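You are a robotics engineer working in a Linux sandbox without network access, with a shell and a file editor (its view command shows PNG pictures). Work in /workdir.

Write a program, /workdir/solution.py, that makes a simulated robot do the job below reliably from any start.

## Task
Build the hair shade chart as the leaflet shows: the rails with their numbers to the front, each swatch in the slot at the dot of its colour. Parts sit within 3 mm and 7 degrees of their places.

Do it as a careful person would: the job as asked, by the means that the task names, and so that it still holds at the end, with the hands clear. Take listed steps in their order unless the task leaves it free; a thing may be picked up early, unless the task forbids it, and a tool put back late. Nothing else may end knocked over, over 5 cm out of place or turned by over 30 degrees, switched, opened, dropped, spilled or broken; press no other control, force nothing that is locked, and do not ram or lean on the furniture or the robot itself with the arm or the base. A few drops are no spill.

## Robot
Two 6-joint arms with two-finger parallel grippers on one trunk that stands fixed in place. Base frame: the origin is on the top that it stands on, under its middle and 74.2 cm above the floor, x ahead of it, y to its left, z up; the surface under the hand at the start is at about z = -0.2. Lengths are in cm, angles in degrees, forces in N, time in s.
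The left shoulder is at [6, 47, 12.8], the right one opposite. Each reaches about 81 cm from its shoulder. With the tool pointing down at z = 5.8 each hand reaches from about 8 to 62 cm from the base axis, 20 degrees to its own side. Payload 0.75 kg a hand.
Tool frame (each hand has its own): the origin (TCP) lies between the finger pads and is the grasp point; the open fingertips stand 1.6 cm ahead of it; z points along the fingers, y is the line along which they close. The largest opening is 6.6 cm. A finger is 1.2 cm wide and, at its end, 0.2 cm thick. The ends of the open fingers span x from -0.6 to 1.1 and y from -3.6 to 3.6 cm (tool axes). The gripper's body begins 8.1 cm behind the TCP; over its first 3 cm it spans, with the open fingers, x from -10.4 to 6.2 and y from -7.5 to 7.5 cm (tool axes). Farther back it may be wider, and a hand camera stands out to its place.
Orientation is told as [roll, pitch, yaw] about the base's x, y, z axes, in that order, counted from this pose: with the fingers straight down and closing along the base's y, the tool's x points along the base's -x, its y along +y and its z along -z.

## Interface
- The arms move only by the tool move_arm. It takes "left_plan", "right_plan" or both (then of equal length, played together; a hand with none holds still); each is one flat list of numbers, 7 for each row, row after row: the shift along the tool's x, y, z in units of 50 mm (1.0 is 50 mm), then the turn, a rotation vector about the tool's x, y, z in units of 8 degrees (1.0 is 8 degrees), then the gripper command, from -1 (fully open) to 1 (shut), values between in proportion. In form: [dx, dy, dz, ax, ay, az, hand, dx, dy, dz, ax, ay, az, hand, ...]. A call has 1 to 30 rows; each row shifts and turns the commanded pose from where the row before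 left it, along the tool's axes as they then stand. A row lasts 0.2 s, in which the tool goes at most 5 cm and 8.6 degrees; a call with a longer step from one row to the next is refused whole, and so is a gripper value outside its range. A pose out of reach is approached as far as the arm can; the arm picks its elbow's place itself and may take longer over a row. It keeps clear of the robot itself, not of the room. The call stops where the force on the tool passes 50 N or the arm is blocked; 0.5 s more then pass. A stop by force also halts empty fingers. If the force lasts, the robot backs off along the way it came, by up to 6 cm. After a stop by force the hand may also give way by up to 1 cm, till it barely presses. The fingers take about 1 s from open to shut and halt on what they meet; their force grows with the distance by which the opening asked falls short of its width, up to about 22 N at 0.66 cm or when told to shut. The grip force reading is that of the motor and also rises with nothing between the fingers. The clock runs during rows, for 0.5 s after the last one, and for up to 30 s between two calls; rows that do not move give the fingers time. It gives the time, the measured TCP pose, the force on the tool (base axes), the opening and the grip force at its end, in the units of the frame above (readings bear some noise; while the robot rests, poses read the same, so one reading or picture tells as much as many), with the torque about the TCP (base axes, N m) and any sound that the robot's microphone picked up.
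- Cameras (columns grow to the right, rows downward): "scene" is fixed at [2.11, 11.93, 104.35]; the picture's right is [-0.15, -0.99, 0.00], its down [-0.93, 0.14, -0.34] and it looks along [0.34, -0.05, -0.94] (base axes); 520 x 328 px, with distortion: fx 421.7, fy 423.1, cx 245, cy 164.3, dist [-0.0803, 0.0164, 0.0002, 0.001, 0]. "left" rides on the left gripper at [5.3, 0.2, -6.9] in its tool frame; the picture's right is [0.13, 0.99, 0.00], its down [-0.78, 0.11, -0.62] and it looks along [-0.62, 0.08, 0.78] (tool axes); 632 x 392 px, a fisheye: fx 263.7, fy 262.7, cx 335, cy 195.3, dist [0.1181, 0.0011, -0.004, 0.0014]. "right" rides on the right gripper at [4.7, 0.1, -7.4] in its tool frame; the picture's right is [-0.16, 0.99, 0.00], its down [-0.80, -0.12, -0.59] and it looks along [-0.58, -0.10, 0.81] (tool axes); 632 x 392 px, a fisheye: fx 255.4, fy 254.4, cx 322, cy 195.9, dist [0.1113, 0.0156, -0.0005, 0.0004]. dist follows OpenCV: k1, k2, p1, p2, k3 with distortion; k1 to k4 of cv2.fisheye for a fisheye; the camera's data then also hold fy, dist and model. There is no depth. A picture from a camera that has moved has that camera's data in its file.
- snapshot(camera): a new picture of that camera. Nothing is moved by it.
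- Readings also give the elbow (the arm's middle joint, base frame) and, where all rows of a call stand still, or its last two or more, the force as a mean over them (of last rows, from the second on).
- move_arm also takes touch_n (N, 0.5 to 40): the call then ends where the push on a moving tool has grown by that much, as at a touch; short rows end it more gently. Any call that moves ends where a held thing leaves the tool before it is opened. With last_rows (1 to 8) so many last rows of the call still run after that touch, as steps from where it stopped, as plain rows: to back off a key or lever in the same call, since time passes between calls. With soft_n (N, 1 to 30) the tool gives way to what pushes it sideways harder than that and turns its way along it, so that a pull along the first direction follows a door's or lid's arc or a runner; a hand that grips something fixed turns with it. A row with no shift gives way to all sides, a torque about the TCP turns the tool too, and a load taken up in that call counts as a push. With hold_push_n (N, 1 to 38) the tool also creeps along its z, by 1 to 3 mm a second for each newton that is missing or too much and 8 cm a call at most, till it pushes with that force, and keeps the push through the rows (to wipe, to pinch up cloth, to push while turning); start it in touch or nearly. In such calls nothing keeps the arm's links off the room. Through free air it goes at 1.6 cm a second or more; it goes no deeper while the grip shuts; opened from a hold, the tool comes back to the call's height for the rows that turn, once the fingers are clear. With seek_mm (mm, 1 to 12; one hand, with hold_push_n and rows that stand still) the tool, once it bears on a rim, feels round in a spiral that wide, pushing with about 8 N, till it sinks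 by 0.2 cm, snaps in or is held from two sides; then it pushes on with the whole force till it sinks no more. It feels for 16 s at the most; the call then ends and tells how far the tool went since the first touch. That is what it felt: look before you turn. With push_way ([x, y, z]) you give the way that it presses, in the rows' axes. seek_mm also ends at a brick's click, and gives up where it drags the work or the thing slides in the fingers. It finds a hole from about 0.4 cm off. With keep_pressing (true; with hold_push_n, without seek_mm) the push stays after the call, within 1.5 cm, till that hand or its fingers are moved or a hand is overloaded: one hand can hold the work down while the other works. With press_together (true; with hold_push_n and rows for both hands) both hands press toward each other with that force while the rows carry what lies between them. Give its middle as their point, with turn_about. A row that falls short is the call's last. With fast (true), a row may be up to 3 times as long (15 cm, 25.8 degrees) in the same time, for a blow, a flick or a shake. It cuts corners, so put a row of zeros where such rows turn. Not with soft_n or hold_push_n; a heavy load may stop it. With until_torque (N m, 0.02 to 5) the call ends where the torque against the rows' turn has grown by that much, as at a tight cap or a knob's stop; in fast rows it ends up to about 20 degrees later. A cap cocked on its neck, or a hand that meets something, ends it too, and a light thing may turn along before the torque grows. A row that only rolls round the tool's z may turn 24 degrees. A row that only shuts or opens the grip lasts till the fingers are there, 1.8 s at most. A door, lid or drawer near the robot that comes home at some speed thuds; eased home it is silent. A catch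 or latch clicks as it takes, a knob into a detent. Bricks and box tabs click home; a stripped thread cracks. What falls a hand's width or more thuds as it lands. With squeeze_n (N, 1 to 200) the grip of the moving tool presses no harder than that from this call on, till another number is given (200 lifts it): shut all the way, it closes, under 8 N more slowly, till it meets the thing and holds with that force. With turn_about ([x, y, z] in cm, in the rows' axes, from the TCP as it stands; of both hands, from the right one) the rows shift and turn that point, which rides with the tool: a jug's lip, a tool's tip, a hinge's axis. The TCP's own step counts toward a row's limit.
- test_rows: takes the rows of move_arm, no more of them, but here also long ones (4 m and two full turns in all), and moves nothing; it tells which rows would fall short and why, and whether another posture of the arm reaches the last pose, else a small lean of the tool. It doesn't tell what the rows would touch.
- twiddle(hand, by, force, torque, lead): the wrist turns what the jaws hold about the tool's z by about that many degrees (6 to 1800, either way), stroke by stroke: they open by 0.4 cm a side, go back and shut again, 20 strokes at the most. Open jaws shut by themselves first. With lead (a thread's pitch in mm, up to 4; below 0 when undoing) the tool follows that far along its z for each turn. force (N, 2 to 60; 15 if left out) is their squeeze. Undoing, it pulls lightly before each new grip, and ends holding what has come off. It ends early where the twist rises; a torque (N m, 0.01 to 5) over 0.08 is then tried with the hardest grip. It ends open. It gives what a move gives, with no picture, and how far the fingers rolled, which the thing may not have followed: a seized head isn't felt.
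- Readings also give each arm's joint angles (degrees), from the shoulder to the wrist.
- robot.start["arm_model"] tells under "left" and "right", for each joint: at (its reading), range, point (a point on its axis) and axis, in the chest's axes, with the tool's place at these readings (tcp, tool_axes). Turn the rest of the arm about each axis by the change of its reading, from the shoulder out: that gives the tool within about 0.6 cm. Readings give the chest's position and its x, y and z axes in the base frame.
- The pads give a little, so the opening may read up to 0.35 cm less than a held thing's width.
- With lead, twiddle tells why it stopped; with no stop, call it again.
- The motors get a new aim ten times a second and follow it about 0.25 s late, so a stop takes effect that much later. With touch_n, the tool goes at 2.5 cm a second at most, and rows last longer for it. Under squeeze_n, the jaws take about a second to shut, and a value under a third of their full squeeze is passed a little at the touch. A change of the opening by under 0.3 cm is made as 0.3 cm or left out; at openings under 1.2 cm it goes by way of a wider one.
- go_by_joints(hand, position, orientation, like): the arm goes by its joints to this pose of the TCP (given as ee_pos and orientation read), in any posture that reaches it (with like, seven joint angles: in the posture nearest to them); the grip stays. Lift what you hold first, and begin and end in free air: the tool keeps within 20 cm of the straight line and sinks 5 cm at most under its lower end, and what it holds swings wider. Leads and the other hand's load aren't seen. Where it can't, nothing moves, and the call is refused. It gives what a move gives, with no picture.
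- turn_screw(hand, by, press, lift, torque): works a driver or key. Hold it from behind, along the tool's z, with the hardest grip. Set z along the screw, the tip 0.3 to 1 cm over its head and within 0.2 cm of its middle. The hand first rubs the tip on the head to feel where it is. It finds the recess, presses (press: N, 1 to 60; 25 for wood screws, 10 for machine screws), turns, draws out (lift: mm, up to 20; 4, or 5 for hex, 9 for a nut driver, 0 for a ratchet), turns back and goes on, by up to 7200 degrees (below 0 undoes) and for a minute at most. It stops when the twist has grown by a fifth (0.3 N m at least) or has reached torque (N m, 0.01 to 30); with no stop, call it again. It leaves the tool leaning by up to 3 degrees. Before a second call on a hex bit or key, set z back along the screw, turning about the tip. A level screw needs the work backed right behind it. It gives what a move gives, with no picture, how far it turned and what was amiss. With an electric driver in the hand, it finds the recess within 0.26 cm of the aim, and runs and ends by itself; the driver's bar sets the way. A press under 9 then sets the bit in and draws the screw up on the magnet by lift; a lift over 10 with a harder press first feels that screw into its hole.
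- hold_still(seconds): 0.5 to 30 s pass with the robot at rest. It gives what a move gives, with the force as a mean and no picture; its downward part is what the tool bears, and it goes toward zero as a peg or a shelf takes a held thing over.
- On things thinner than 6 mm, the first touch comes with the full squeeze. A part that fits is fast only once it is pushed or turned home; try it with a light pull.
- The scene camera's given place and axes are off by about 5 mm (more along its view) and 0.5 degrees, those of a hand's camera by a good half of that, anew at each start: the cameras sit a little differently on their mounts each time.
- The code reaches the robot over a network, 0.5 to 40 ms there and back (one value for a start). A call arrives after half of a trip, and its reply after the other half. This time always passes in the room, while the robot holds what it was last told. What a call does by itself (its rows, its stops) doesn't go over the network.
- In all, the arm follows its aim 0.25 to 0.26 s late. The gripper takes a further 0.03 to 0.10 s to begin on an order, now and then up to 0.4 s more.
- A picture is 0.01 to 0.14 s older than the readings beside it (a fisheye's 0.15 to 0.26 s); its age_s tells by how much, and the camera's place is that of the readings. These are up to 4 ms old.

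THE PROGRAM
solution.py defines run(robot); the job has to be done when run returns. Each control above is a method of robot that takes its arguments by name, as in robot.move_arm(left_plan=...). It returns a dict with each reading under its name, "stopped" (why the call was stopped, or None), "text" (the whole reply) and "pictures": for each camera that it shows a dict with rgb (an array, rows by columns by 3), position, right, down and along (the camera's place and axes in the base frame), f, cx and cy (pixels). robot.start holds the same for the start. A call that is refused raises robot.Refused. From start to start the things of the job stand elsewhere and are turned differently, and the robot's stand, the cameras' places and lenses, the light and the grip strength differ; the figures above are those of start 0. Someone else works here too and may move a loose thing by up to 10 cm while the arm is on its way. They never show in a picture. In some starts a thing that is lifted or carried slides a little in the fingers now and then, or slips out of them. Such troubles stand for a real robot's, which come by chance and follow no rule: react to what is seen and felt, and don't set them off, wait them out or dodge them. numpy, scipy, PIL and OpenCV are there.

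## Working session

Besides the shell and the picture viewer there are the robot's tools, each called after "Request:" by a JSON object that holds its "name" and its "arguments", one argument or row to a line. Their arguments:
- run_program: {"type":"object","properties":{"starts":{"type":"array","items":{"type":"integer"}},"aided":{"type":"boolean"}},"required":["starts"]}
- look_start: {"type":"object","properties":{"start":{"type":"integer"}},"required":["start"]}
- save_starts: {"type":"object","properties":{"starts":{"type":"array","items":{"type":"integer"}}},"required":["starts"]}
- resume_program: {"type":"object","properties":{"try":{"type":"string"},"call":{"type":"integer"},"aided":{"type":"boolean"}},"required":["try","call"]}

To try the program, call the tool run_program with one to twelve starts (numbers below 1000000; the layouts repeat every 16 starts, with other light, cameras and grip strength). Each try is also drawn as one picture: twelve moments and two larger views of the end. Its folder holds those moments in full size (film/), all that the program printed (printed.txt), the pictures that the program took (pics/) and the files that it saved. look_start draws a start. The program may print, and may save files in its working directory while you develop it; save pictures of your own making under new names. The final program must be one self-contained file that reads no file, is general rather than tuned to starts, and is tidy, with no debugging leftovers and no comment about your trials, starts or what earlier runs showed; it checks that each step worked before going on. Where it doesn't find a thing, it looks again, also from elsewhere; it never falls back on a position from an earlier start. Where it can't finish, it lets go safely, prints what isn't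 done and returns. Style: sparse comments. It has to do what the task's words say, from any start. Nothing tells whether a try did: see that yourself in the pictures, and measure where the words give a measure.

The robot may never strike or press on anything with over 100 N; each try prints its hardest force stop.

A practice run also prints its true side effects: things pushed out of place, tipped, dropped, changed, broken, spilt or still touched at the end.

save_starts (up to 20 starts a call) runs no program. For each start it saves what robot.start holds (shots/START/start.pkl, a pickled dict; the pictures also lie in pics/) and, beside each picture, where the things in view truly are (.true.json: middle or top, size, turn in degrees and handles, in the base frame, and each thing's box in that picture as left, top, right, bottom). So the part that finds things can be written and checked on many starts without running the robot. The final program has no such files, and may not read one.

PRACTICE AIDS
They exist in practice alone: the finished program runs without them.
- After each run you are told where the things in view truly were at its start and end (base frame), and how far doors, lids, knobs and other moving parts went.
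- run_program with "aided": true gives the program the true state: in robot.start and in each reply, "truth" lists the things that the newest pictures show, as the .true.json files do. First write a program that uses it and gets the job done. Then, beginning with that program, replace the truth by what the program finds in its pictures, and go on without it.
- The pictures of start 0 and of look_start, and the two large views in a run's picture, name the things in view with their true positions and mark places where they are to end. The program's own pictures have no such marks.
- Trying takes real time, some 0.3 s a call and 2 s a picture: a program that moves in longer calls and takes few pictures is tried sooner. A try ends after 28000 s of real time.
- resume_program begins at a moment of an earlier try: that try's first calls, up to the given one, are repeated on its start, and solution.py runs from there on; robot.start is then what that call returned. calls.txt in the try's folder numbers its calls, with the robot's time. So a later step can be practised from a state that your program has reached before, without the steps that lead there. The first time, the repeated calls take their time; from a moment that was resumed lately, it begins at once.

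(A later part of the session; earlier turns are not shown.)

```bash
cd /workdir && ls && wc -l src/*.py dev/*.py && cat src/10_geometry.py src/20_shapes.py
```

```text
dev
old
pics
runs
shots
solution.py
src
start0
tmp
   93 src/10_geometry.py
  168 src/20_shapes.py
  179 src/30_vision.py
  170 src/40_world.py
  213 src/50_arm.py
  227 src/60_find.py
  104 src/70_plan.py
  164 src/80_job.py
   56 dev/debug.py
   41 dev/lib.py
   13 dev/t1.py
   41 dev/t2.py
   31 dev/t3.py
   14 dev/t4.py
   13 dev/t5.py
    9 dev/t6.py
    4 dev/t7.py
    9 dev/t8.py
    5 dev/tr.py
    9 dev/v.py
    9 dev/x1.py
   39 dev/x2.py
 1611 total
"""Builds the hair shade chart: the header sign, the three rails, then the swatches from the back row to the front.

The arms' readings are too coarse for the fits, so the hand cameras match edge models of all the parts, and one
Kalman filter keeps the parts' poses together with the errors of the arms. Lengths are in cm.
"""
import time
from itertools import combinations, product

import cv2
import numpy as np
from scipy.ndimage import gaussian_filter1d
from scipy.optimize import linear_sum_assignment
from scipy.spatial import ConvexHull
from scipy.spatial.transform import Rotation

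DEG = np.pi / 180
EX, EY, EZ = np.eye(3)
RANDOM = np.random.default_rng(0)


class Setback(Exception):
    """A step did not work."""


# ---------------------------------------------------------------- poses

def pose(R=None, p=(0, 0, 0)):
    T = np.eye(4)
    T[:3, 3] = p
    if R is not None:
        T[:3, :3] = R
    return T


def shift(p):
    return pose(None, p)


def turn(axis, degrees):
    return pose(cv2.Rodrigues(axis * degrees * DEG)[0])


def about_y(a):
    return np.array([[np.cos(a), 0, np.sin(a)], [0, 1, 0], [-np.sin(a), 0, np.cos(a)]])


def about_z(a):
    return np.array([[np.cos(a), -np.sin(a), 0], [np.sin(a), np.cos(a), 0], [0, 0, 1]])


def inv(T):
    return pose(T[:3, :3].T, -T[:3, :3].T @ T[:3, 3])


def apply(T, P):
    return np.asarray(P, float) @ T[:3, :3].T + T[:3, 3]


def scaled(T, factor):
    return pose(T[:3, :3], T[:3, 3] * factor)


def from_twist(x):
    return pose(cv2.Rodrigues(x[3:])[0], x[:3])


def to_twist(T):
    return np.r_[T[:3, 3], Rotation.from_matrix(T[:3, :3]).as_rotvec()]


def adjoint(T):
    R, A = T[:3, :3], np.zeros((6, 6))
    A[:3, :3] = A[3:, 3:] = R
    A[:3, 3:] = np.cross(T[:3, 3], R.T).T
    return A


def unit(v):
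    return v / (np.linalg.norm(v, axis=-1, keepdims=True) + 1e-12)


def yaw_of(T):
    return np.arctan2(-T[0, 1], T[1, 1]) / DEG


def tilt_of(T):
    return np.arccos(np.clip(T[2, 2], -1, 1)) / DEG


def spread(xy, z, tilt, yaw):
    return np.array([xy, xy, z, tilt * DEG, tilt * DEG, yaw * DEG])


# ---------------------------------------------------------------- the kit at its nominal size, and the hand
# Chart frame: origin on the mat under the stand's middle dot, x to the back, y to the left.

STEP_PITCH, STEP_TOPS = 5.01, (1.34, 3.36, 5.38)
GROOVE, GROOVE_DEPTH = np.array([8.63, 0, 6.93]), 1.66
PEG_Y, PEG_HEIGHT = 11.53, 1.21
RAIL_HALF, RAIL_HEIGHT = 1.88, 1.7
SLOTS = np.array([[0.41, 4.414 * j, RAIL_HEIGHT] for j in (2, 1, 0, -1, -2)])
SLOT_HALF, SLOT_DEPTH, DOT_X = 0.63, 1.35, -1.09
SIGN_HALF, SIGN_HEIGHT = 0.25, 10.7
FOOT_HALF, FOOT_HEIGHT = np.array([0.59, 0.88]), 3.0
TUFT = np.array([[3.0, 0.77], [4.0, 1.06], [5.1, 1.25], [6.1, 1.28], [7.0, 1.05]])
TIP = np.array([0.37, 0, 1.57])
DOWN = np.diag([-1.0, 1, -1, 1])


class Shape:
    """Edge samples and convex solids of a thing. An edge's side is 1 if the face is the brighter, -1 if the darker."""

    def __init__(self):
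        self.rows, self.solids, self.frames = np.zeros((0, 18)), [], []

    def edge(self, P, tangent, inward, face, side, slack, beyond=(0, 0, 0)):
        columns = [P, tangent, inward, face, beyond, (side, slack, len(self.rows))]
        self.rows = np.vstack([self.rows, np.hstack([np.broadcast_to(c, (len(P), 3)) for c in columns])])

    def line(self, a, b, inward, face, side, slack, beyond=(0, 0, 0)):
        a, b = np.array(a, float), np.array(b, float)
        n = int(np.ceil(3 + np.linalg.norm(b - a) / 0.7))
        self.edge(np.linspace(a, b, n + 2)[1:-1], (b - a) / n, inward, face, side, slack, beyond)

    def oval(self, centre, rx, ry, side, slack, n=12):
        a = (np.arange(n) + 0.5) * 2 * np.pi / n
        out = np.c_[rx * np.cos(a), ry * np.sin(a), 0 * a]
        tangent = np.c_[-rx * np.sin(a), ry * np.cos(a), 0 * a] * 2 * np.pi / n
        self.edge(centre + out, tangent, -unit(out), EZ, side, slack)

    def opening(self, centre, hx, hy, slack):
        for out, along in ((hx * EX, hy * EY), (-hx * EX, hy * EY), (hy * EY, hx * EX), (-hy * EY, hx * EX)):
            self.line(centre + out - along, centre + out + along, -unit(out), EZ, -1, slack)

    def solid(self, corners, pitch=0.5):
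        """Keeps a convex solid as its planes and as points along its edges."""
        corners = np.array(corners, float)
        planes = ConvexHull(corners).equations
        planes = planes[np.unique(planes.round(4), axis=0, return_index=True)[1]]
        on = np.abs(corners @ planes[:, :3].T + planes[:, 3]) < 1e-6
        self.solids.append(planes)
        self.frames.append(np.vstack([corners] + [
            np.linspace(corners[i], corners[j], int(np.linalg.norm(corners[i] - corners[j]) / pitch) + 2)[1:-1]
            for i, j in combinations(range(len(corners)), 2) if (on[i] & on[j]).sum() > 1]))

    def block(self, lo, hi):
        self.solid(list(product(*zip(lo, hi))))

    def outline(self, lo, hi, slack, top=0, walls=0, creases=False):
        """The outline of a box; with creases, the whole rim of its top counts too."""
        mid, half = np.add(lo, hi) / 2, np.subtract(hi, lo) / 2
        faces = [s * e for e in (EX, EY, EZ) for s in (1, -1)]
        for face, other in product(faces, faces):
            side = top if face[2] > 0 else walls
            if face @ other == 0 and side is not None:
                at, along = mid + half * (face + other), half * np.cross(face, other)
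                self.line(at - along, at + along, -other, face, side, slack,
                          (0, 0, 0) if creases and face[2] > 0 else other)

    def box(self, lo, hi, *style):
        self.block(lo, hi)
        self.outline(lo, hi, *style)


def stand_shape():
    """The stand, with the racks, the sign's holder, the room that the leaflet takes and the mat."""
    s, half = Shape(), 12.895
    xs, zs = (-7.455, -2.477, 2.534, 7.545, 9.66), (*STEP_TOPS, GROOVE[2])
    for i, z in enumerate(zs):
        s.block((xs[i], -half, 0), (xs[i + 1], half, z))
        for y in (half, -half):
            out = np.sign(y) * EY
            s.line((xs[i], y, z), (xs[i + 1], y, z), -out, EZ, -1, 0.04, out)
            s.line((xs[i], y, z), (xs[i], y, zs[i - 1] if i else 0), -out, -EX, -1, 0.04, out)
            s.line((xs[i], y, 0), (xs[i + 1], y, 0), EZ, out, -1, 0.06, -EZ)
    for i, z in enumerate(STEP_TOPS):
        x = (i - 1) * STEP_PITCH
        s.oval(np.array([x, 0, z]), 0.79, 0.79, 1, 0.01, 16)
        for y in (PEG_Y, -PEG_Y):
            s.oval(np.array([x, y, z + PEG_HEIGHT]), 0.345, 0.345, 1, 0.03, 8)
            s.block((x - 0.3, y - 0.3, z), (x + 0.3, y + 0.3, z + PEG_HEIGHT))
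    s.line((xs[0], -half, 0), (xs[0], half, 0), EZ, -EX, -1, 0.06, -EZ)
    s.line((xs[0], -half, zs[0]), (xs[0], half, zs[0]), EX, EZ, -1, 0.04, -EX)
    s.line((xs[4], -half, zs[3]), (xs[4], half, zs[3]), -EX, EZ, -1, 0.04, EX)
    s.opening(GROOVE, 0.3, 10.07, 0.02)
    for x in (-8.2, 0.31, 8.83):
        s.box((x - 1.395, -40.47, 0), (x + 1.395, -16.89, 0.96), 0.05, -1, -1)
    s.box((10.85, 18.08, 0), (13.82, 40.06, 2.23), 0.06, -1, -1)
    s.solid([(x + 0.33 * z, y, z) for x, y, z in product((17, 19), (-30, 20), (0, 36))], 4)
    s.outline((-14.1, -42.9, -0.3), (15.66, 42.9, 0), 0.15, 0, None, True)
    return s


def rail_shape():
    s = Shape()
    s.box((-RAIL_HALF, -12.65, 0), (RAIL_HALF, 12.65, RAIL_HEIGHT), 0.02, 1, None, True)
    for slot in SLOTS:
        s.opening(slot, SLOT_HALF, 0.93, 0.01)
        s.oval(np.r_[DOT_X, slot[1], RAIL_HEIGHT + 0.05], 0.566, 0.566, 0, 0.01)
    for y in (PEG_Y, -PEG_Y):
        s.oval(np.array([0, y, RAIL_HEIGHT]), 0.405, 0.405, -1, 0.01)
    return s


def sign_shape():
    s = Shape()
    s.box((-SIGN_HALF, -10, 0), (SIGN_HALF, 10, SIGN_HEIGHT), 0.02, 1, 0, True)
    s.line((-SIGN_HALF, -10, 7.47), (-SIGN_HALF, 10, 7.47), EZ, -EX, -1, 0.02)
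    return s


def tuft_surface(a, z):
    """Points and normals on the tuft, by angle and height."""
    r, slope = np.interp(z, *TUFT.T), np.interp(z + 0.2, *TUFT.T) / 0.4 - np.interp(z - 0.2, *TUFT.T) / 0.4
    return (np.stack(np.broadcast_arrays(0.52 * r * np.cos(a), r * np.sin(a), z), -1),
            unit(np.stack(np.broadcast_arrays(np.cos(a) / 0.52, np.sin(a), -slope), -1)))


def swatch_shape():
    s, heights, facet = Shape(), np.linspace(3.4, 6.8, 7), np.pi / 12
    s.box((*-FOOT_HALF, 0), (*FOOT_HALF, FOOT_HEIGHT), 0.015)
    s.oval(7.04 * EZ, 0.337, 0.663, 1, 0.03)
    for a, way in product(np.arange(24) * facet, (0.5, -0.5)):
        P, out = tuft_surface(a, heights)
        s.edge(P, 4 * (tuft_surface(a, heights + 0.1)[0] - P), -out, tuft_surface(a + way * facet, heights)[1], 0, 0.06,
               tuft_surface(a - way * facet, heights)[1])
    s.solid(np.vstack([tuft_surface(np.arange(8) * np.pi / 4, z)[0] for z in (3.2, 5.5, 6.95)]), 1.3)
    return s


def finger_shape(gap, scale):
    """Both fingers in the tool frame, with the outline of their ends."""
    s = Shape()
    for sign in (1, -1):
        def at(points):
            return (np.array(points) + [0, gap / 2, 0]) * [1, sign, 1] * scale
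        near, far, far_root, outer, outer_root = at([(0.88, -0.02, 1.57), (-0.13, -0.02, 1.57), (-1.38, 0.33, -1.92),
                                                     (0.88, 0.1, 1.57), (1.37, 1.36, -1.08)])
        s.line(near, far, sign * EY, EX - EZ, -1, 0.01)
        s.line(far, far_root, sign * EY, EX - EZ, -1, 0.01)
        s.line(outer, outer_root, -EX, EX - EZ, -1, 0.03)
        sections = [list(product(*spans)) for spans in (
            ((-0.15, 0.9), (-0.02, 0.2), [1.6]), ((-2.0, 2.3), (0.42, 2.5), [-3.5]),
            ((-2.4, 3.2), (0.55, 2.7), [-5.2]), ((-2.0, 2.6), (0.6, 2.7), [-8.1]))]
        for lower, upper in zip(sections, sections[1:]):
            s.solid(at(lower + upper))
    return s


def body_shape(camera, scale):
    """The rest of the hand: slide, camera, bracket and wrist."""
    s = Shape()
    for lo, hi in (((-2.0, -7.5, -11.2), (2.6, 7.5, -8.1)), (camera + (-2.5, -1.2, -2.5), camera + (1.4, 1.2, 0.2)),
                   ((-10.6, -2.4, -14.5), (-2.0, 2.4, -10.2)), ((-4, -4, -24), (4, 4, -11.2))):
        s.block(np.multiply(lo, scale), np.multiply(hi, scale))
    return s


STAND, RAIL, SIGN, SWATCH = stand_shape(), rail_shape(), sign_shape(), swatch_shape()
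```

```bash
cd /workdir && cat src/30_vision.py src/40_world.py
```

```text
# ---------------------------------------------------------------- pictures

BINS, EDGE_BIAS = 16, 0.2


class View:
    """One picture of a hand camera."""

    def __init__(self, picture):
        self.rgb = np.asarray(picture['rgb'], np.float32)
        self.focal = np.array([picture['f'], picture.get('fy', picture['f'])])
        self.centre = np.array([picture['cx'], picture['cy']])
        self.dist = np.asarray(picture['dist'], float)
        axes = np.array([picture['right'], picture['down'], picture['along']]).T
        self.read = pose(Rotation.from_matrix(axes).as_matrix(), picture['position'])
        self.size = np.array(self.rgb.shape[1::-1])
        self.free = cv2.circle(np.zeros(self.rgb.shape[:2], np.uint8), tuple(map(int, self.centre)),
                               int(0.49 * self.size[0]) - 4, 1, -1)
        self.free[:4] = self.free[-4:] = self.free[:, :4] = self.free[:, -4:] = 0
        self.camera = self.beside_fingers = self._chamfer = None
        self.screens = []

    def project(self, P):
        r = np.hypot(P[..., 0], P[..., 1]) + 1e-9
        t = np.arctan2(r, P[..., 2])
        t2, k = t * t, self.dist
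        bent = t * (1 + t2 * (k[0] + t2 * (k[1] + t2 * (k[2] + t2 * k[3]))))
        return P[..., :2] * (bent / r)[..., None] * self.focal + self.centre

    def pixel(self, uv):
        at = np.clip(np.rint(uv).astype(int), 0, self.size - 1)
        return at[..., 1], at[..., 0]

    def contains(self, uv):
        return self.free[self.pixel(uv)] > 0

    def pick(self, image, uv):
        flat = uv.reshape(len(uv), -1, 2).astype(np.float32)
        out = cv2.remap(image, flat[..., 0], flat[..., 1], cv2.INTER_LINEAR, borderMode=cv2.BORDER_REPLICATE)
        return out.reshape(*uv.shape[:-1], 3)

    def chamfer(self, uv, normal, side):
        """Distance in pixels to the nearest edge of the picture that runs the same way."""
        if self._chamfer is None:
            smooth = cv2.GaussianBlur(np.sqrt(self.rgb + 8) * 22, (0, 0), 0.9)
            gx, gy = cv2.Sobel(smooth, cv2.CV_32F, 1, 0), cv2.Sobel(smooth, cv2.CV_32F, 0, 1)
            best = (gx * gx + gy * gy).argmax(2)[..., None]
            gx, gy = (np.take_along_axis(g, best, 2)[..., 0] for g in (gx, gy))
            edges = cv2.Canny(gx.astype(np.int16), gy.astype(np.int16), 22, 40, L2gradient=True) > 0
            angle = np.arctan2(gy, gx)
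            maps = np.array([cv2.distanceTransform(
                (~(edges & (np.cos(angle - k * 2 * np.pi / BINS) > 0.92))).astype(np.uint8), cv2.DIST_L2, 3)
                for k in range(BINS)])
            maps = np.rint(np.minimum(maps, 85) * 3).astype(np.uint8)
            self._chamfer = np.concatenate([maps, np.minimum(maps, np.roll(maps, BINS // 2, 0))])
        angle = np.arctan2(normal[..., 1], normal[..., 0]) + np.pi * (side < 0)
        k = np.rint(angle * BINS / (2 * np.pi)).astype(int) % BINS + BINS * (side == 0)
        return self._chamfer[(k, *self.pixel(uv))] / 3

    def edge_offsets(self, uv, normal, side, reach):
        """How far along each normal the edge lies (pixels), and how distinct it is (0 to 1)."""
        steps = np.arange(-np.ceil(reach) - 3, np.ceil(reach) + 3.1, 0.5)
        along = normal[:, ::-1] * [1, -1]
        grid = (uv[:, None, None] + steps[:, None, None] * normal[:, None, None]
                + np.array([-1.3, 0, 1.3])[:, None] * along[:, None, None])
        slope = 2 * gaussian_filter1d(self.pick(self.rgb, grid).mean(2), 1.4, axis=1, order=1)
        strength = np.sqrt((slope ** 2).mean(2))
        strength *= side[:, None] * slope.mean(2) > -0.3 * strength
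        a, b, c = strength[:, :-2], strength[:, 1:-1], strength[:, 2:]
        steps = steps[1:-1]
        merit = np.sqrt(b) * np.exp(-0.7 * (steps / reach) ** 2) * ((b >= a) & (b > c) & (np.abs(steps) <= reach))
        k = merit.argmax(1)
        a, b, c, merit = (v[np.arange(len(k)), k] for v in (a, b, c, merit))
        offset = steps[k] + 0.25 * np.clip((a - c) / np.minimum(a - 2 * b + c, -1e-6), -1, 1)
        return offset, np.clip((b - 2) / 6, 0, 1) * (merit > 0)


def hidden(points, eye, planes):
    """Which points a convex solid hides from the eye."""
    start = points @ planes[:, :3].T + planes[:, 3] + 0.02
    end = planes[:, :3] @ eye + planes[:, 3] + 0.02
    with np.errstate(divide='ignore', invalid='ignore'):
        t = start / (start - end)
    enter = np.where(start > 0, np.where(end > 0, 2, t), 0).max(1)
    leave = np.where((start <= 0) & (end > 0), t, 1).min(1)
    return enter < leave


def unhidden(points, eye, screens):
    ok = np.ones(len(points), bool)
    for shape, T in screens:
        local, lens = apply(inv(T), points), apply(inv(T), eye)
        for planes in shape.solids:
            ok &= ~hidden(local, lens, planes)
    return ok


def facing(rows, eyes):
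    """Which edge samples show from each eye: marks on a face that is turned to it, and outlines."""
    P, face, beyond = rows[:, 0:3], rows[:, 9:12], rows[:, 12:15]
    least = 0.1 * np.linalg.norm(eyes, axis=-1, keepdims=True) * ~beyond.any(1)
    return (eyes @ face.T - (P * face).sum(1) > least) & (eyes @ beyond.T <= (P * beyond).sum(1))


class Edges:
    """The edge samples of a thing that a picture should show."""

    def __init__(self, view, rows):
        self.view, self.P, self.tangent, self.inward = view, rows[:, 0:3], rows[:, 3:6], rows[:, 6:9]
        self.side, self.slack, self.group = rows[:, 15], rows[:, 16], rows[:, 17].astype(int)

    def project(self, placed):
        view = self.view
        T = inv(view.camera) @ placed
        P = apply(T, self.P)
        self.uv = view.project(P)
        D = np.stack([(view.project(P + 1e-4 * e) - self.uv) * 1e4 for e in np.eye(3)], 2)
        tangent = np.einsum('nij,nj->ni', D, self.tangent @ T[:3, :3].T)
        self.normal = across(tangent, np.einsum('nij,nj->ni', D, self.inward @ T[:3, :3].T))
        self.share = np.minimum(np.linalg.norm(tangent, axis=1) / 4, 1)
        self.zoom = view.focal[0] / np.linalg.norm(P, axis=1)
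        D = D @ view.camera[:3, :3].T
        self.flow = np.concatenate([D, np.cross(apply(placed, self.P)[:, None], D)], 2)
        return self

    def measure(self, reach):
        """Finds the edges nearby and sums up what they tell of a twist of the thing."""
        offset, distinct = self.view.edge_offsets(self.uv, self.normal, self.side, reach)
        offset += EDGE_BIAS * self.side
        self.ok = distinct * np.clip(1 - (offset / (1.2 * reach)) ** 2, 0, 1) ** 2
        weight = self.ok * self.share
        self.found, self.expected = weight.sum(), self.share.sum()
        weight /= 0.4 ** 2 + np.bincount(self.group, weight)[self.group] * ((self.slack * self.zoom) ** 2 + 0.1 ** 2)
        J = np.einsum('ni,nij->nj', self.normal, self.flow)
        self.information, self.pull = J.T @ (J * weight[:, None]), J.T @ (weight * offset)
        return self


def across(tangent, inward):
    normal = unit(tangent[:, ::-1] * [1, -1])
    return normal * np.sign((normal * inward).sum(1))[:, None]


def visible_edges(view, placed, screens):
    """For each shape and pose, its edges in the picture, or None."""
    eye, kept = view.camera[:3, 3], []
    for shape, T in placed:
        rows = shape.rows[facing(shape.rows, apply(inv(T), eye))]
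        kept.append(rows[view.contains(view.project(apply(inv(view.camera) @ T, rows[:, :3])))])
    ok = unhidden(np.vstack([apply(T, rows[:, :3]) for (_, T), rows in zip(placed, kept)]), eye,
                  placed + screens + view.screens)
    return [Edges(view, rows[k]).project(T) if k.sum() > 3 else None
            for (_, T), rows, k in zip(placed, kept, np.split(ok, np.cumsum([len(rows) for rows in kept])))]


def lock_on(edges, covariance):
    """The likely twist that lays these edges best on those of their picture."""
    uv, normal, side, flow, share = (np.concatenate([getattr(e, name) for e in edges])
                                     for name in ('uv', 'normal', 'side', 'flow', 'share'))
    k = RANDOM.permutation(len(uv))[:300]
    values, vectors = np.linalg.eigh(covariance)
    modes = vectors * np.sqrt(np.maximum(values, 1e-12))
    _, sizes, order = np.linalg.svd((flow[k] @ modes).reshape(-1, 6) / np.sqrt(len(k)), full_matrices=False)
    modes = modes @ order.T
    flow, best, pixels = (flow[k] @ modes).reshape(-1, 6), np.zeros((1, 6)), sizes[0]
    while pixels > 1:
        z = np.vstack([best, RANDOM.choice(best, 1200) + RANDOM.normal(size=(1200, 6)) * np.minimum(1, pixels / sizes)])
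        d = edges[0].view.chamfer(uv[k] + (z @ flow.T).reshape(len(z), -1, 2), normal[k], side[k])
        merit = (1 / (1 + (d / max(2, 0.4 * pixels)) ** 2)) @ share[k] / share[k].sum() - 0.003 * (z ** 2).sum(1)
        best, pixels = z[np.argsort(-merit)[:12]], 0.6 * pixels
    return modes @ best[0]


def colours_at(view, points, screens):
    uv = view.project(apply(inv(view.camera), points))
    ok = view.contains(uv) & unhidden(points, view.camera[:3, 3], screens + view.screens)
    return view.rgb[view.pixel(uv[ok])]


# ---------------------------------------------------------------- what is known of the things

RESTING = spread(0.12, 0.01, 0.1, 3)


class Filter:
    """Mean and covariance of everything that is estimated."""

    def __init__(self):
        self.x, self.P = np.zeros(0), np.zeros((0, 0))

    def add(self, sigma):
        n, m = len(self.x), len(sigma)
        self.x, self.P = np.pad(self.x, (0, m)), np.pad(self.P, (0, m))
        block = np.arange(n, n + m)
        self.renew(block, sigma)
        return block

    def renew(self, block, sigma, kept=0.0):
        self.x[block] *= kept
        self.P[block] *= kept
        self.P[:, block] *= kept
        self.P[block, block] += (1 - kept ** 2) * np.square(sigma)

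    def jacobian(self, function, block):
        """How the pose that a function gives moves, as a twist in the chart frame, with the state."""
        A, back = np.zeros((6, len(self.x))), inv(function())
        for i in block:
            self.x[i] += 1e-6
            D = function() @ back
            self.x[i] -= 1e-6
            A[:, i] = np.r_[D[:3, 3], D[2, 1], D[0, 2], D[1, 0]] * 1e6
        return A

    def explain(self, A, twist):
        self.x += self.P @ A.T @ np.linalg.solve(A @ self.P @ A.T + 1e-10 * np.eye(6), twist)

    def solve(self, prior, measured):
        """One Gauss-Newton step on pairs of edges and their Jacobians; returns the covariance after it."""
        H = sum((A.T @ e.information @ A for e, A in measured), 0 * self.P)
        P = np.linalg.solve(np.eye(len(self.x)) + self.P @ H, self.P)
        self.x = prior + P @ (sum(A.T @ e.pull for e, A in measured) + H @ (self.x - prior))
        return (P + P.T) / 2


class Thing:
    """A part. Its pose counts from the hand that holds it, if one does."""

    def __init__(self, state, name, shape, parent=None, seat=None):
        self.state, self.name, self.shape, self.block = state, name, shape, state.add(np.zeros(6))
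        self.parent, self.seat = parent, seat
        self.rest = self.holder = None
        self.done, self.match, self.seen = False, 0, 0

    def local(self):
        return self.rest @ from_twist(self.state.x[self.block])

    def pose(self):
        return self.holder.hand() @ self.local() if self.holder else self.local()

    def home(self):
        return self.parent.pose() @ shift(self.seat)

    def put(self, T, sigma):
        self.rest, self.holder = T, None
        self.state.renew(self.block, sigma)

    def pass_to(self, holder):
        T, before, F = self.pose(), self.jacobian(), np.eye(len(self.state.x))
        self.rest, self.holder = inv(holder.hand()) @ T if holder else T, holder
        F[self.block] += adjoint(inv(T)) @ (before - self.jacobian())
        self.state.P = F @ self.state.P @ F.T

    def loosen(self, sigma, frame):
        """Allows for a movement in a frame of the chart."""
        A = adjoint(inv(self.pose()) @ frame) * sigma
        self.state.P[np.ix_(self.block, self.block)] += A @ A.T

    def jacobian(self):
        return self.state.jacobian(self.pose, np.r_[self.block, self.holder.block] if self.holder else self.block)


class World:
    """The chart frame. It keeps the kit's nominal size, so the robot is scaled in it."""

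    def __init__(self, robot):
        self.robot, self.state, self.origin = robot, Filter(), np.eye(4)
        self.block = self.state.add(np.r_[spread(1.5, 0.6, 0.05, 3), 0.025])
        self.arms = self.left, self.right = [Arm(self, name) for name in ('left', 'right')]
        self.stand = Thing(self.state, 'stand', STAND)
        self.stand.put(np.eye(4), np.zeros(6))
        self.sign = Thing(self.state, 'header sign', SIGN, self.stand, GROOVE - GROOVE_DEPTH * EZ)
        self.rails = [Thing(self.state, name + ' rail', RAIL, self.stand, ((i - 1) * STEP_PITCH, 0, STEP_TOPS[i]))
                      for i, name in enumerate(SHADES)]
        self.rows = [[Thing(self.state, name + ' swatch', SWATCH, rail) for name in shades]
                     for rail, shades in zip(self.rails, SHADES.values())]
        self.swatches = sum(self.rows, [])
        self.things = [self.stand, self.sign] + self.rails + self.swatches

    def scale(self):
        return 1.035 + self.state.x[self.block[6]]

    def base(self):
        return from_twist(self.state.x[self.block[:6]]) @ scaled(self.origin, self.scale())

    def from_base(self, T):
        return self.base() @ scaled(T, self.scale())

    def to_base(self, T):
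        return scaled(inv(self.base()) @ T, 1 / self.scale())

    def other(self, arm):
        return self.left if arm is self.right else self.right

    def known(self):
        return [thing for thing in self.things if thing.rest is not None]

    def placed(self, but=()):
        return [(thing.shape, thing.pose()) for thing in self.known() if thing not in but]

    def look(self, arm):
        view = arm.snapshot()
        self.fuse(view, arm)
        return view

    def fuse(self, view, arm):
        """Updates the state from a picture, and notes for each thing how well it matched."""
        state, prior, other = self.state, self.state.x.copy(), self.other(arm)

        def sight(things):
            view.camera = arm.camera()
            view.screens = [(arm.fingers(), arm.hand()), (other.fingers(), other.hand()), (other.body(), other.hand())]
            edges = visible_edges(view, [(t.shape, t.pose()) for t in things], self.placed(things))
            return {thing: e for thing, e in zip(things, edges) if e}

        def relative(things):
            camera = state.jacobian(arm.camera, arm.block)
            return {thing: thing.jacobian() - camera for thing in things}

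        def blur(e, A):
            return abs(np.einsum('nij,jk,nik->n', e.flow, A @ state.P @ A.T, e.flow).mean()) ** 0.5

        for thing in self.things:
            thing.match = thing.seen = 0
        edges = sight(self.known())
        A = relative([self.stand])[self.stand]
        resting = [e for thing, e in edges.items() if not thing.holder]
        if resting and min(blur(e, A) for e in resting) > 1.5:
            state.explain(A, lock_on(resting, A @ state.P @ A.T))
            edges = sight(self.known())
        for thing in list(edges):
            A = state.jacobian(thing.pose, thing.block)
            for part in (1, 0.3):
                if thing in edges and part * blur(edges[thing], A) > 2:
                    state.explain(A, lock_on([edges.pop(thing)], part ** 2 * A @ state.P @ A.T))
                    edges.update(sight([thing]))
        for reach in (4, 3, 2.5, 2):
            if reach > 2.5:
                jacobians = relative(edges)
            for thing, e in edges.items():
                e.project(thing.pose()).measure(reach)
                thing.match, thing.seen = e.found / e.expected, e.expected
            P = state.solve(prior, [(e, jacobians[thing]) for thing, e in edges.items() if thing.match > 0.35])
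            view.camera = arm.camera()
        state.P, view.edges = P, edges
        for thing in self.known():
            thing.rest = thing.local()
            state.x[thing.block] = 0
```

```bash
cd /workdir && cat src/50_arm.py src/70_plan.py
```

```text
# ---------------------------------------------------------------- the arms

REACH = 59.4
WOBBLE = np.array([0.025, 0.025, 0.04, 0.04, 0.04, 0.05]) * DEG


class Chain:
    """An arm's kinematics in the base frame. Joints: waist, shoulder, elbow, forearm, wrist, twist."""

    def __init__(self, start, name):
        model = start['arm_model'][name]
        shoulder, elbow, wrist = np.array(model['point'])[[1, 3, 5]]
        self.shoulder = shoulder @ np.array(start['chest axes']) + start['chest position']
        self.upper, self.fore = np.linalg.norm(elbow - shoulder), np.linalg.norm(wrist - elbow)
        self.wrist = np.array(model['tool_axes']) @ (wrist - model['tcp'])

    def forward(self, q):
        upper = about_z(q[0]) @ about_y(q[1])
        fore = upper @ about_y(q[2])
        R = fore @ about_z(q[3]) @ about_y(q[4]) @ about_z(q[5])
        return pose(R, self.shoulder + self.upper * upper[:, 2] + self.fore * fore[:, 2] - R @ self.wrist)

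    def inverse(self, T):
        v, a, b = apply(T, self.wrist) - self.shoulder, self.upper, self.fore
        waist, elbow = np.arctan2(v[1], v[0]), np.arccos(np.clip((v @ v - a * a - b * b) / (2 * a * b), -1, 1))
        shoulder = np.arctan2(np.hypot(v[0], v[1]), v[2]) - np.arctan2(b * np.sin(elbow), a + b * np.cos(elbow))
        R = (about_z(waist) @ about_y(shoulder + elbow)).T @ T[:3, :3]
        return np.array([waist, shoulder, elbow, np.arctan2(R[1, 2], R[0, 2]), np.arccos(np.clip(R[2, 2], -1, 1)),
                         np.arctan2(R[2, 1], -R[2, 0])])

    def stretch(self, T):
        return np.linalg.norm(apply(T, self.wrist) - self.shoulder)

    def within_reach(self, T):
        out = apply(T, self.wrist) - self.shoulder
        return shift(unit(out) * min(0, REACH + 0.35 - np.linalg.norm(out))) @ T


def read_pose(position, orientation):
    return pose(Rotation.from_euler('xyz', orientation, degrees=True).as_matrix(), position) @ DOWN


class Arm:
    """Moves a hand to poses of the chart frame, allowing for the errors and the friction of its joints."""

    def __init__(self, world, name):
        self.world, self.robot, self.state, self.name = world, world.robot, world.state, name
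        self.side = 1 if name == 'left' else -1
        self.chain = Chain(self.robot.start, name)
        self.offsets = self.state.add(np.array([1.0, 0.5, 0.6, 2.5, 2.0, 2.2]) * DEG)
        self.wobble = self.state.add(WOBBLE)
        self.bracket = self.state.add(spread(0.25, 0.42, 0.25, 0.25))
        self.block = np.r_[world.block, self.offsets, self.wobble, self.bracket]
        self.grip, self.shapes, self.friction, self.way = -1.0, {}, np.ones(6), np.zeros(6)
        self.aim, angles = self.readings(self.robot.start)
        self.q = self.chain.inverse(self.aim)
        self.zero, self.mount = self.q - angles, inv(self.aim) @ View(self.robot.start['pictures'][name]).read
        self.note(self.robot.start)

    def readings(self, reply):
        angles = np.array(reply[self.name + '_joint angles'])[[0, 1, 3, 4, 5, 6]] * DEG
        return (read_pose(reply[self.name + '_ee_pos'], reply[self.name + '_orientation']),
                angles * [-self.side, 1, 1, -self.side, 1, -self.side])

    def note(self, reply):
        """Takes in a reply. Pose and joint angles are both rounded, and together they tell more than each."""
        self.gap, self.force = reply[self.name + '_finger_gap'], np.array(reply[self.name + '_wrist_force'])
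        T, angles = self.readings(reply)
        q = self.chain.inverse(T)
        J = np.array([to_twist(inv(T) @ self.chain.forward(q + 1e-5 * e)) for e in np.eye(6)]) * 1e5
        J[:, :3] *= 0.1 * DEG / 0.01
        self.joints = q + np.linalg.solve(J @ J.T + np.eye(6), angles + self.zero - q)
        self.read(self.joints)

    def read(self, q):
        self.state.renew(self.wobble, WOBBLE, np.exp(-np.abs(q - self.q).max() / (20 * DEG)))
        self.q = q

    def hand(self, q=None):
        x = self.state.x
        return self.world.from_base(self.chain.forward((self.q if q is None else q) + x[self.offsets] + x[self.wobble]))

    def joints_for(self, T):
        return self.chain.inverse(self.world.to_base(T)) - self.state.x[self.offsets] - self.state.x[self.wobble]

    def tips(self):
        return self.hand() @ shift(TIP * self.world.scale())

    def camera(self):
        return self.hand() @ scaled(self.mount @ from_twist(self.state.x[self.bracket]), self.world.scale())

    def fingers(self, gap=None):
        key = round(20 * (self.gap if gap is None else gap)) / 20, round(self.world.scale(), 2)
        if key not in self.shapes:
            self.shapes[key] = finger_shape(*key)
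        return self.shapes[key]

    def body(self):
        key = round(self.world.scale(), 2)
        if key not in self.shapes:
            self.shapes[key] = body_shape(self.mount[:3, 3], key)
        return self.shapes[key]

    def snapshot(self):
        time.sleep(0.3)
        view = View(self.robot.snapshot(camera=self.name)['pictures'][self.name])
        self.read(self.chain.inverse(view.read @ inv(self.mount)))
        return view

    def sight_fingers(self, views):
        """Finds the camera's place on the hand from the fingers, which stay dark in the brightest of many pictures."""
        view, state = self.snapshot(), self.state
        view.rgb = np.max([v.rgb for v in views + [view]], 0)
        rows, prior = finger_shape(self.gap, self.world.scale()).rows, state.x.copy()
        view.camera, edges = self.camera(), Edges(view, rows)
        A = -state.jacobian(self.camera, self.bracket)
        state.explain(A, lock_on([edges.project(self.hand())], A @ state.P @ A.T))
        for reach in (6, 4, 3, 2):
            view.camera = self.camera()
            P = state.solve(prior, [(edges.project(self.hand()).measure(reach), A)])
        if edges.found > 0.5 * edges.expected:
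            state.P = P
        else:
            state.x = prior
        return edges

    def play(self, q):
        """Middle and half width of the band in which each joint's command moves while friction holds the joint."""
        load = 0.55 * np.sin(q[1]) + 0.45 * np.sin(q[1] + q[2])
        return (DEG * np.array([0, 0.3 - 1.85 * load, -0.55, 0, -0.17, 0]),
                DEG * np.array([0.26, 0.1 + 0.85 * load, 0.48, 0.08, 0.2, 0.3]) * self.friction)

    def jump(self, position, orientation):
        self.note(self.robot.go_by_joints(hand=self.name, position=list(position), orientation=list(orientation)))
        self.aim = read_pose(position, orientation)

    def send(self, aims):
        """Commands these poses of the base frame, one a row."""
        aims = aims + aims[-1:]
        for i in range(0, len(aims), 30):
            rows = []
            for aim in aims[i:i + 30]:
                step, self.aim = to_twist(inv(self.aim) @ aim), aim
                rows += [*np.round(step[:3] / 5, 7), *np.round(step[3:] / DEG / 8, 7), self.grip]
            reply = self.robot.move_arm(**{self.name + '_plan': [float(v) for v in rows]})
            self.note(reply)
            if reply['stopped']:
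                self.aim, self.way = self.chain.forward(self.joints), np.zeros(6)
                raise Setback(reply['stopped'])

    def settle(self, slack, way):
        """Takes the command, which drifts and is not told, to lie at this place in each joint's band."""
        self.aim, self.way = self.chain.forward(self.joints + self.play(self.joints)[0] + slack), way

    def go(self, goal, speed=2.5):
        """Moves straight to a pose through free air; the speed is in cm a row."""
        chain, first = self.chain, self.joints
        start, end = chain.forward(first), chain.within_reach(chain.forward(self.joints_for(goal)))
        last = chain.inverse(end)
        n = int(max(np.linalg.norm((end - start)[:3, 3]) / speed, np.linalg.norm(last - first) / (5 * DEG))) + 3
        while True:
            aims, before, slack = [self.aim], first, chain.inverse(self.aim) - first - self.play(first)[0]
            for t in (1 - np.cos(np.linspace(0, np.pi, n)[1:])) / 2:
                q = chain.inverse(chain.within_reach(pose(chain.forward(first + t * (last - first))[:3, :3],
                                                          (start + t * (end - start))[:3, 3])))
                middle, half = self.play(q)
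                slack, before = np.clip(slack + 6 * (q - before), -half, half), q
                aims.append(chain.forward(q + middle + slack))
            steps = np.array([to_twist(inv(a) @ b) for a, b in zip(aims, aims[1:])])
            if np.linalg.norm(steps[:, :3], axis=1).max() < 4.8 and np.linalg.norm(steps[:, 3:], axis=1).max() < 8 * DEG:
                break
            n += 1
        self.send(aims[1:])
        self.settle(slack, np.zeros(6))

    def glide(self, point, by, free=True):
        """Shifts a point that rides with the hand along a short straight way, planning through the joints' play.

        The command does not turn, as that makes the wrist jitter. In free air the outcome corrects the model.
        """
        chain, start = self.chain, self.joints
        local, (middle, half) = apply(inv(self.hand(start)), point), self.play(start)
        aims, q, n = [self.aim], start, int(np.linalg.norm(by) / 0.3) + 1
        for part in np.arange(1, n + 1) / n:
            here, command = apply(self.hand(q), local), chain.inverse(aims[-1])
            J = np.array([apply(self.hand(q + 1e-5 * e), local) - here for e in np.eye(6)]) * 1e5
            K = np.array([chain.inverse(shift(1e-3 * e) @ aims[-1]) - command for e in np.eye(3)]) * 1e3
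            doubt = RANDOM.normal(size=(5, 1, 6)) * (0.02 * DEG + 0.07 * half)
            doubt, best = np.concatenate([doubt, -doubt]), np.zeros(3)
            for size in 0.8 * 0.6 ** np.arange(10):
                trials = np.vstack([np.zeros(3), RANDOM.normal(size=(250, 3)) * size])
                aimed = chain.inverse(shift(best) @ aims[-1]) - middle + trials @ K + doubt
                miss = (np.clip(q, aimed - half, aimed + half) - q) @ J - (point + part * by - here)
                best = best + trials[((miss ** 2 @ [1, 1, 0.3]).mean(0) + 3e-4 * ((best + trials) ** 2).sum(1)).argmin()]
            rows = int(np.linalg.norm(best) / 0.4) + 1
            aims += [chain.within_reach(shift(best * (i + 1) / rows) @ aims[-1]) for i in range(rows)]
            aimed = chain.inverse(aims[-1]) - middle
            q = np.clip(q, aimed - half, aimed + half)
        self.send(aims[1:])
        if free:
            middle, half = self.play(self.joints)
            slack, way = chain.inverse(self.aim) - self.joints - middle, np.sign(aimed - q)
            way *= (way * (self.joints - start) > 0.09 * DEG) & (way * (q - start) > 0)
            self.friction = np.clip(self.friction * (1 + 0.2 * (way * self.way < 0) * (slack * way / half - 1)), 0.5, 1.8)
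            self.settle(np.where(way, way * half, np.clip(slack, -half, half)), np.where(way, way, self.way))

    def set_gap(self, gap):
        """Sets the opening that the next rows ask for."""
        self.grip = float(np.clip(1 - gap / self.world.scale() / 3.3, -1, 1))

    def open(self, gap):
        self.set_gap(gap)
        self.send([self.aim])


# ---------------------------------------------------------------- choosing how to take hold

class Hold:
    """A way to hold a part: the fingers close along its x axis and lean along its y axis, away from their arm.

    The camera rides on the arm's side if camera is 1, and on the other one if it is -1.
    """

    def __init__(self, point, width, spare, lean, camera, cost):
        self.point, self.width, self.spare = np.array(point, float), width, spare
        self.lean, self.camera, self.cost = lean, camera, cost

    def hand(self, arm, T):
        return (T @ shift(self.point) @ turn(EX, -arm.side * self.lean) @ turn(EZ, -90 * arm.side * self.camera) @ DOWN
                @ shift(-TIP * arm.world.scale()))


def holds_for(shape):
    if shape is SIGN:
        return [Hold((0, y, SIGN_HEIGHT - 2), 2 * SIGN_HALF, 2.0, lean, camera, abs(lean - 5) / 15 + y / 3 - camera / 2)
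                for y, lean, camera in product((0, 2, 4, 6), (0, 10, 18, 25, 32, 40), (1, -1))]
    if shape is RAIL:
        wall = SLOTS[0, 0] - SLOT_HALF + RAIL_HALF
        ways = list(product((0, 4.414), (0, 6, 12, 20), (1, -1)))
        return ([Hold((0, y, 0.7), 2 * RAIL_HALF, 0.8, lean, camera, lean / 15 + y / 3 - camera / 2)
                 for y, lean, camera in ways]
                + [Hold((wall / 2 - RAIL_HALF, y - lean / 90, 0.85 + lean / 70), wall, 0.6, lean, camera,
                        1 + lean / 10 + y / 3 - camera / 2) for y, lean, camera in ways])
    return [Hold((0, 0, z), 2 * FOOT_HALF[0], spare, lean, camera, abs(lean - 10) / 20 + z / 2 - spare - camera)
            for z, spare, lean, camera in product((2.1, 4.6), (1.0, 0.6), (-10, 0, 10, 18, 25, 32, 40), (1, -1))]


def distance(a, A, b, B):
    """About how far two shapes are apart."""
    return -max(depth_in(b, apply(inv(B) @ A, np.vstack(a.frames))).max(),
                depth_in(a, apply(inv(A) @ B, np.vstack(b.frames))).max())


def clearance(arm, hand, gap, obstacles):
    near = [(shape, T) for shape, T in obstacles if shape is not SWATCH or np.linalg.norm((T - hand)[:2, 3]) < 16]
    return min(min(distance(arm.fingers(gap), hand, *o), distance(arm.body(), hand, *o) - 0.1) for o in near)


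def reaches(arm, hand):
    q = arm.joints_for(hand)
    return (arm.chain.stretch(arm.chain.forward(q)) < REACH and abs(q[5]) < 168 * DEG and 15 * DEG < q[4] < 122 * DEG
            and abs(q[3]) < 100 * DEG)


def way_out(arm, T, rise, top, slope):
    """Where a part passes as it leaves a pose: straight up, then up and toward the arm."""
    climb = max(top - T[2, 3] - rise, 0)
    return shift(rise * EZ) @ T, shift((rise + climb) * EZ + slope * climb * arm.side * EY) @ T


def best_way(arm, shape, hold, poses, obstacles):
    """The best of some poses of a part, each with its cost, and the way out from it."""
    kind, best = KINDS[shape], (np.inf, None)
    for (cost, T), slope in product(poses, (0, 0.5, 1)):
        low, high = way_out(arm, T, kind.rise, kind.height, slope)
        if cost + slope / 4 >= best[0] or not (reaches(arm, hold.hand(arm, low)) and reaches(arm, hold.hand(arm, high))):
            continue
        passing = [low + t * (high - low) for t in (0, 0.25, 0.5, 1)]
        room = min(clearance(arm, hold.hand(arm, P), hold.width + hold.spare, obstacles) for P in [T, (T + low) / 2] + passing)
        room = min([room] + [distance(shape, P, *o) for P, o in product(passing[1:], obstacles) if slope])
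        cost += slope / 4 + 30 * max(0, 0.45 - room) ** 2 + 30 * max(0, 0.05 - room)
        if cost < best[0]:
            best = cost, (T, low, high, room)
    return best


class Kind:
    """How a kind of part goes home: its lead points pass a rim one after the other while it is slightly slanted."""

    def __init__(self, leads, rim, pitch, rolls, rise, height):
        self.leads, self.rim, self.pitch, self.rolls, self.rise, self.height = np.array(leads), rim, pitch, rolls, rise, height


KINDS = {SIGN: Kind([-10 * EY, 10 * EY], GROOVE_DEPTH, 2.2, (0,), 3.0, 9.3),
         RAIL: Kind([-PEG_Y * EY, PEG_Y * EY], PEG_HEIGHT, 2.0, (0, 3, 6), 2.6, 9.0),
         SWATCH: Kind([0 * EY], SLOT_DEPTH, 0, (0, 3, 5, 7, 9), 2.2, 14.0)}


class Plan:
    def __init__(self, cost, arm=None, hold=None, source=None, target=None):
        self.cost, self.arm, self.hold, self.source, self.target = cost, arm, hold, source, target


def plan_carry(world, arm, thing, source, target):
    kind, obstacles, best = KINDS[thing.shape], world.placed([thing]), Plan(np.inf)
    targets = [(roll / 5, target @ shift(0.6 * EZ) @ turn(EY, -roll) @ turn(EX, kind.pitch)) for roll in kind.rolls]
    if thing.shape is SWATCH and abs(yaw_of(source)) > 90:
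        source = source @ turn(EZ, 180)
    for hold in sorted(holds_for(thing.shape), key=lambda hold: hold.cost):
        if hold.cost >= best.cost:
            break
        cost, there = best_way(arm, thing.shape, hold, targets, obstacles)
        if hold.cost + cost < best.cost:
            more, here = best_way(arm, thing.shape, hold, [(0, source)], obstacles)
            if hold.cost + cost + more < best.cost:
                best = Plan(hold.cost + cost + more, arm, hold, here, there)
    return best
```

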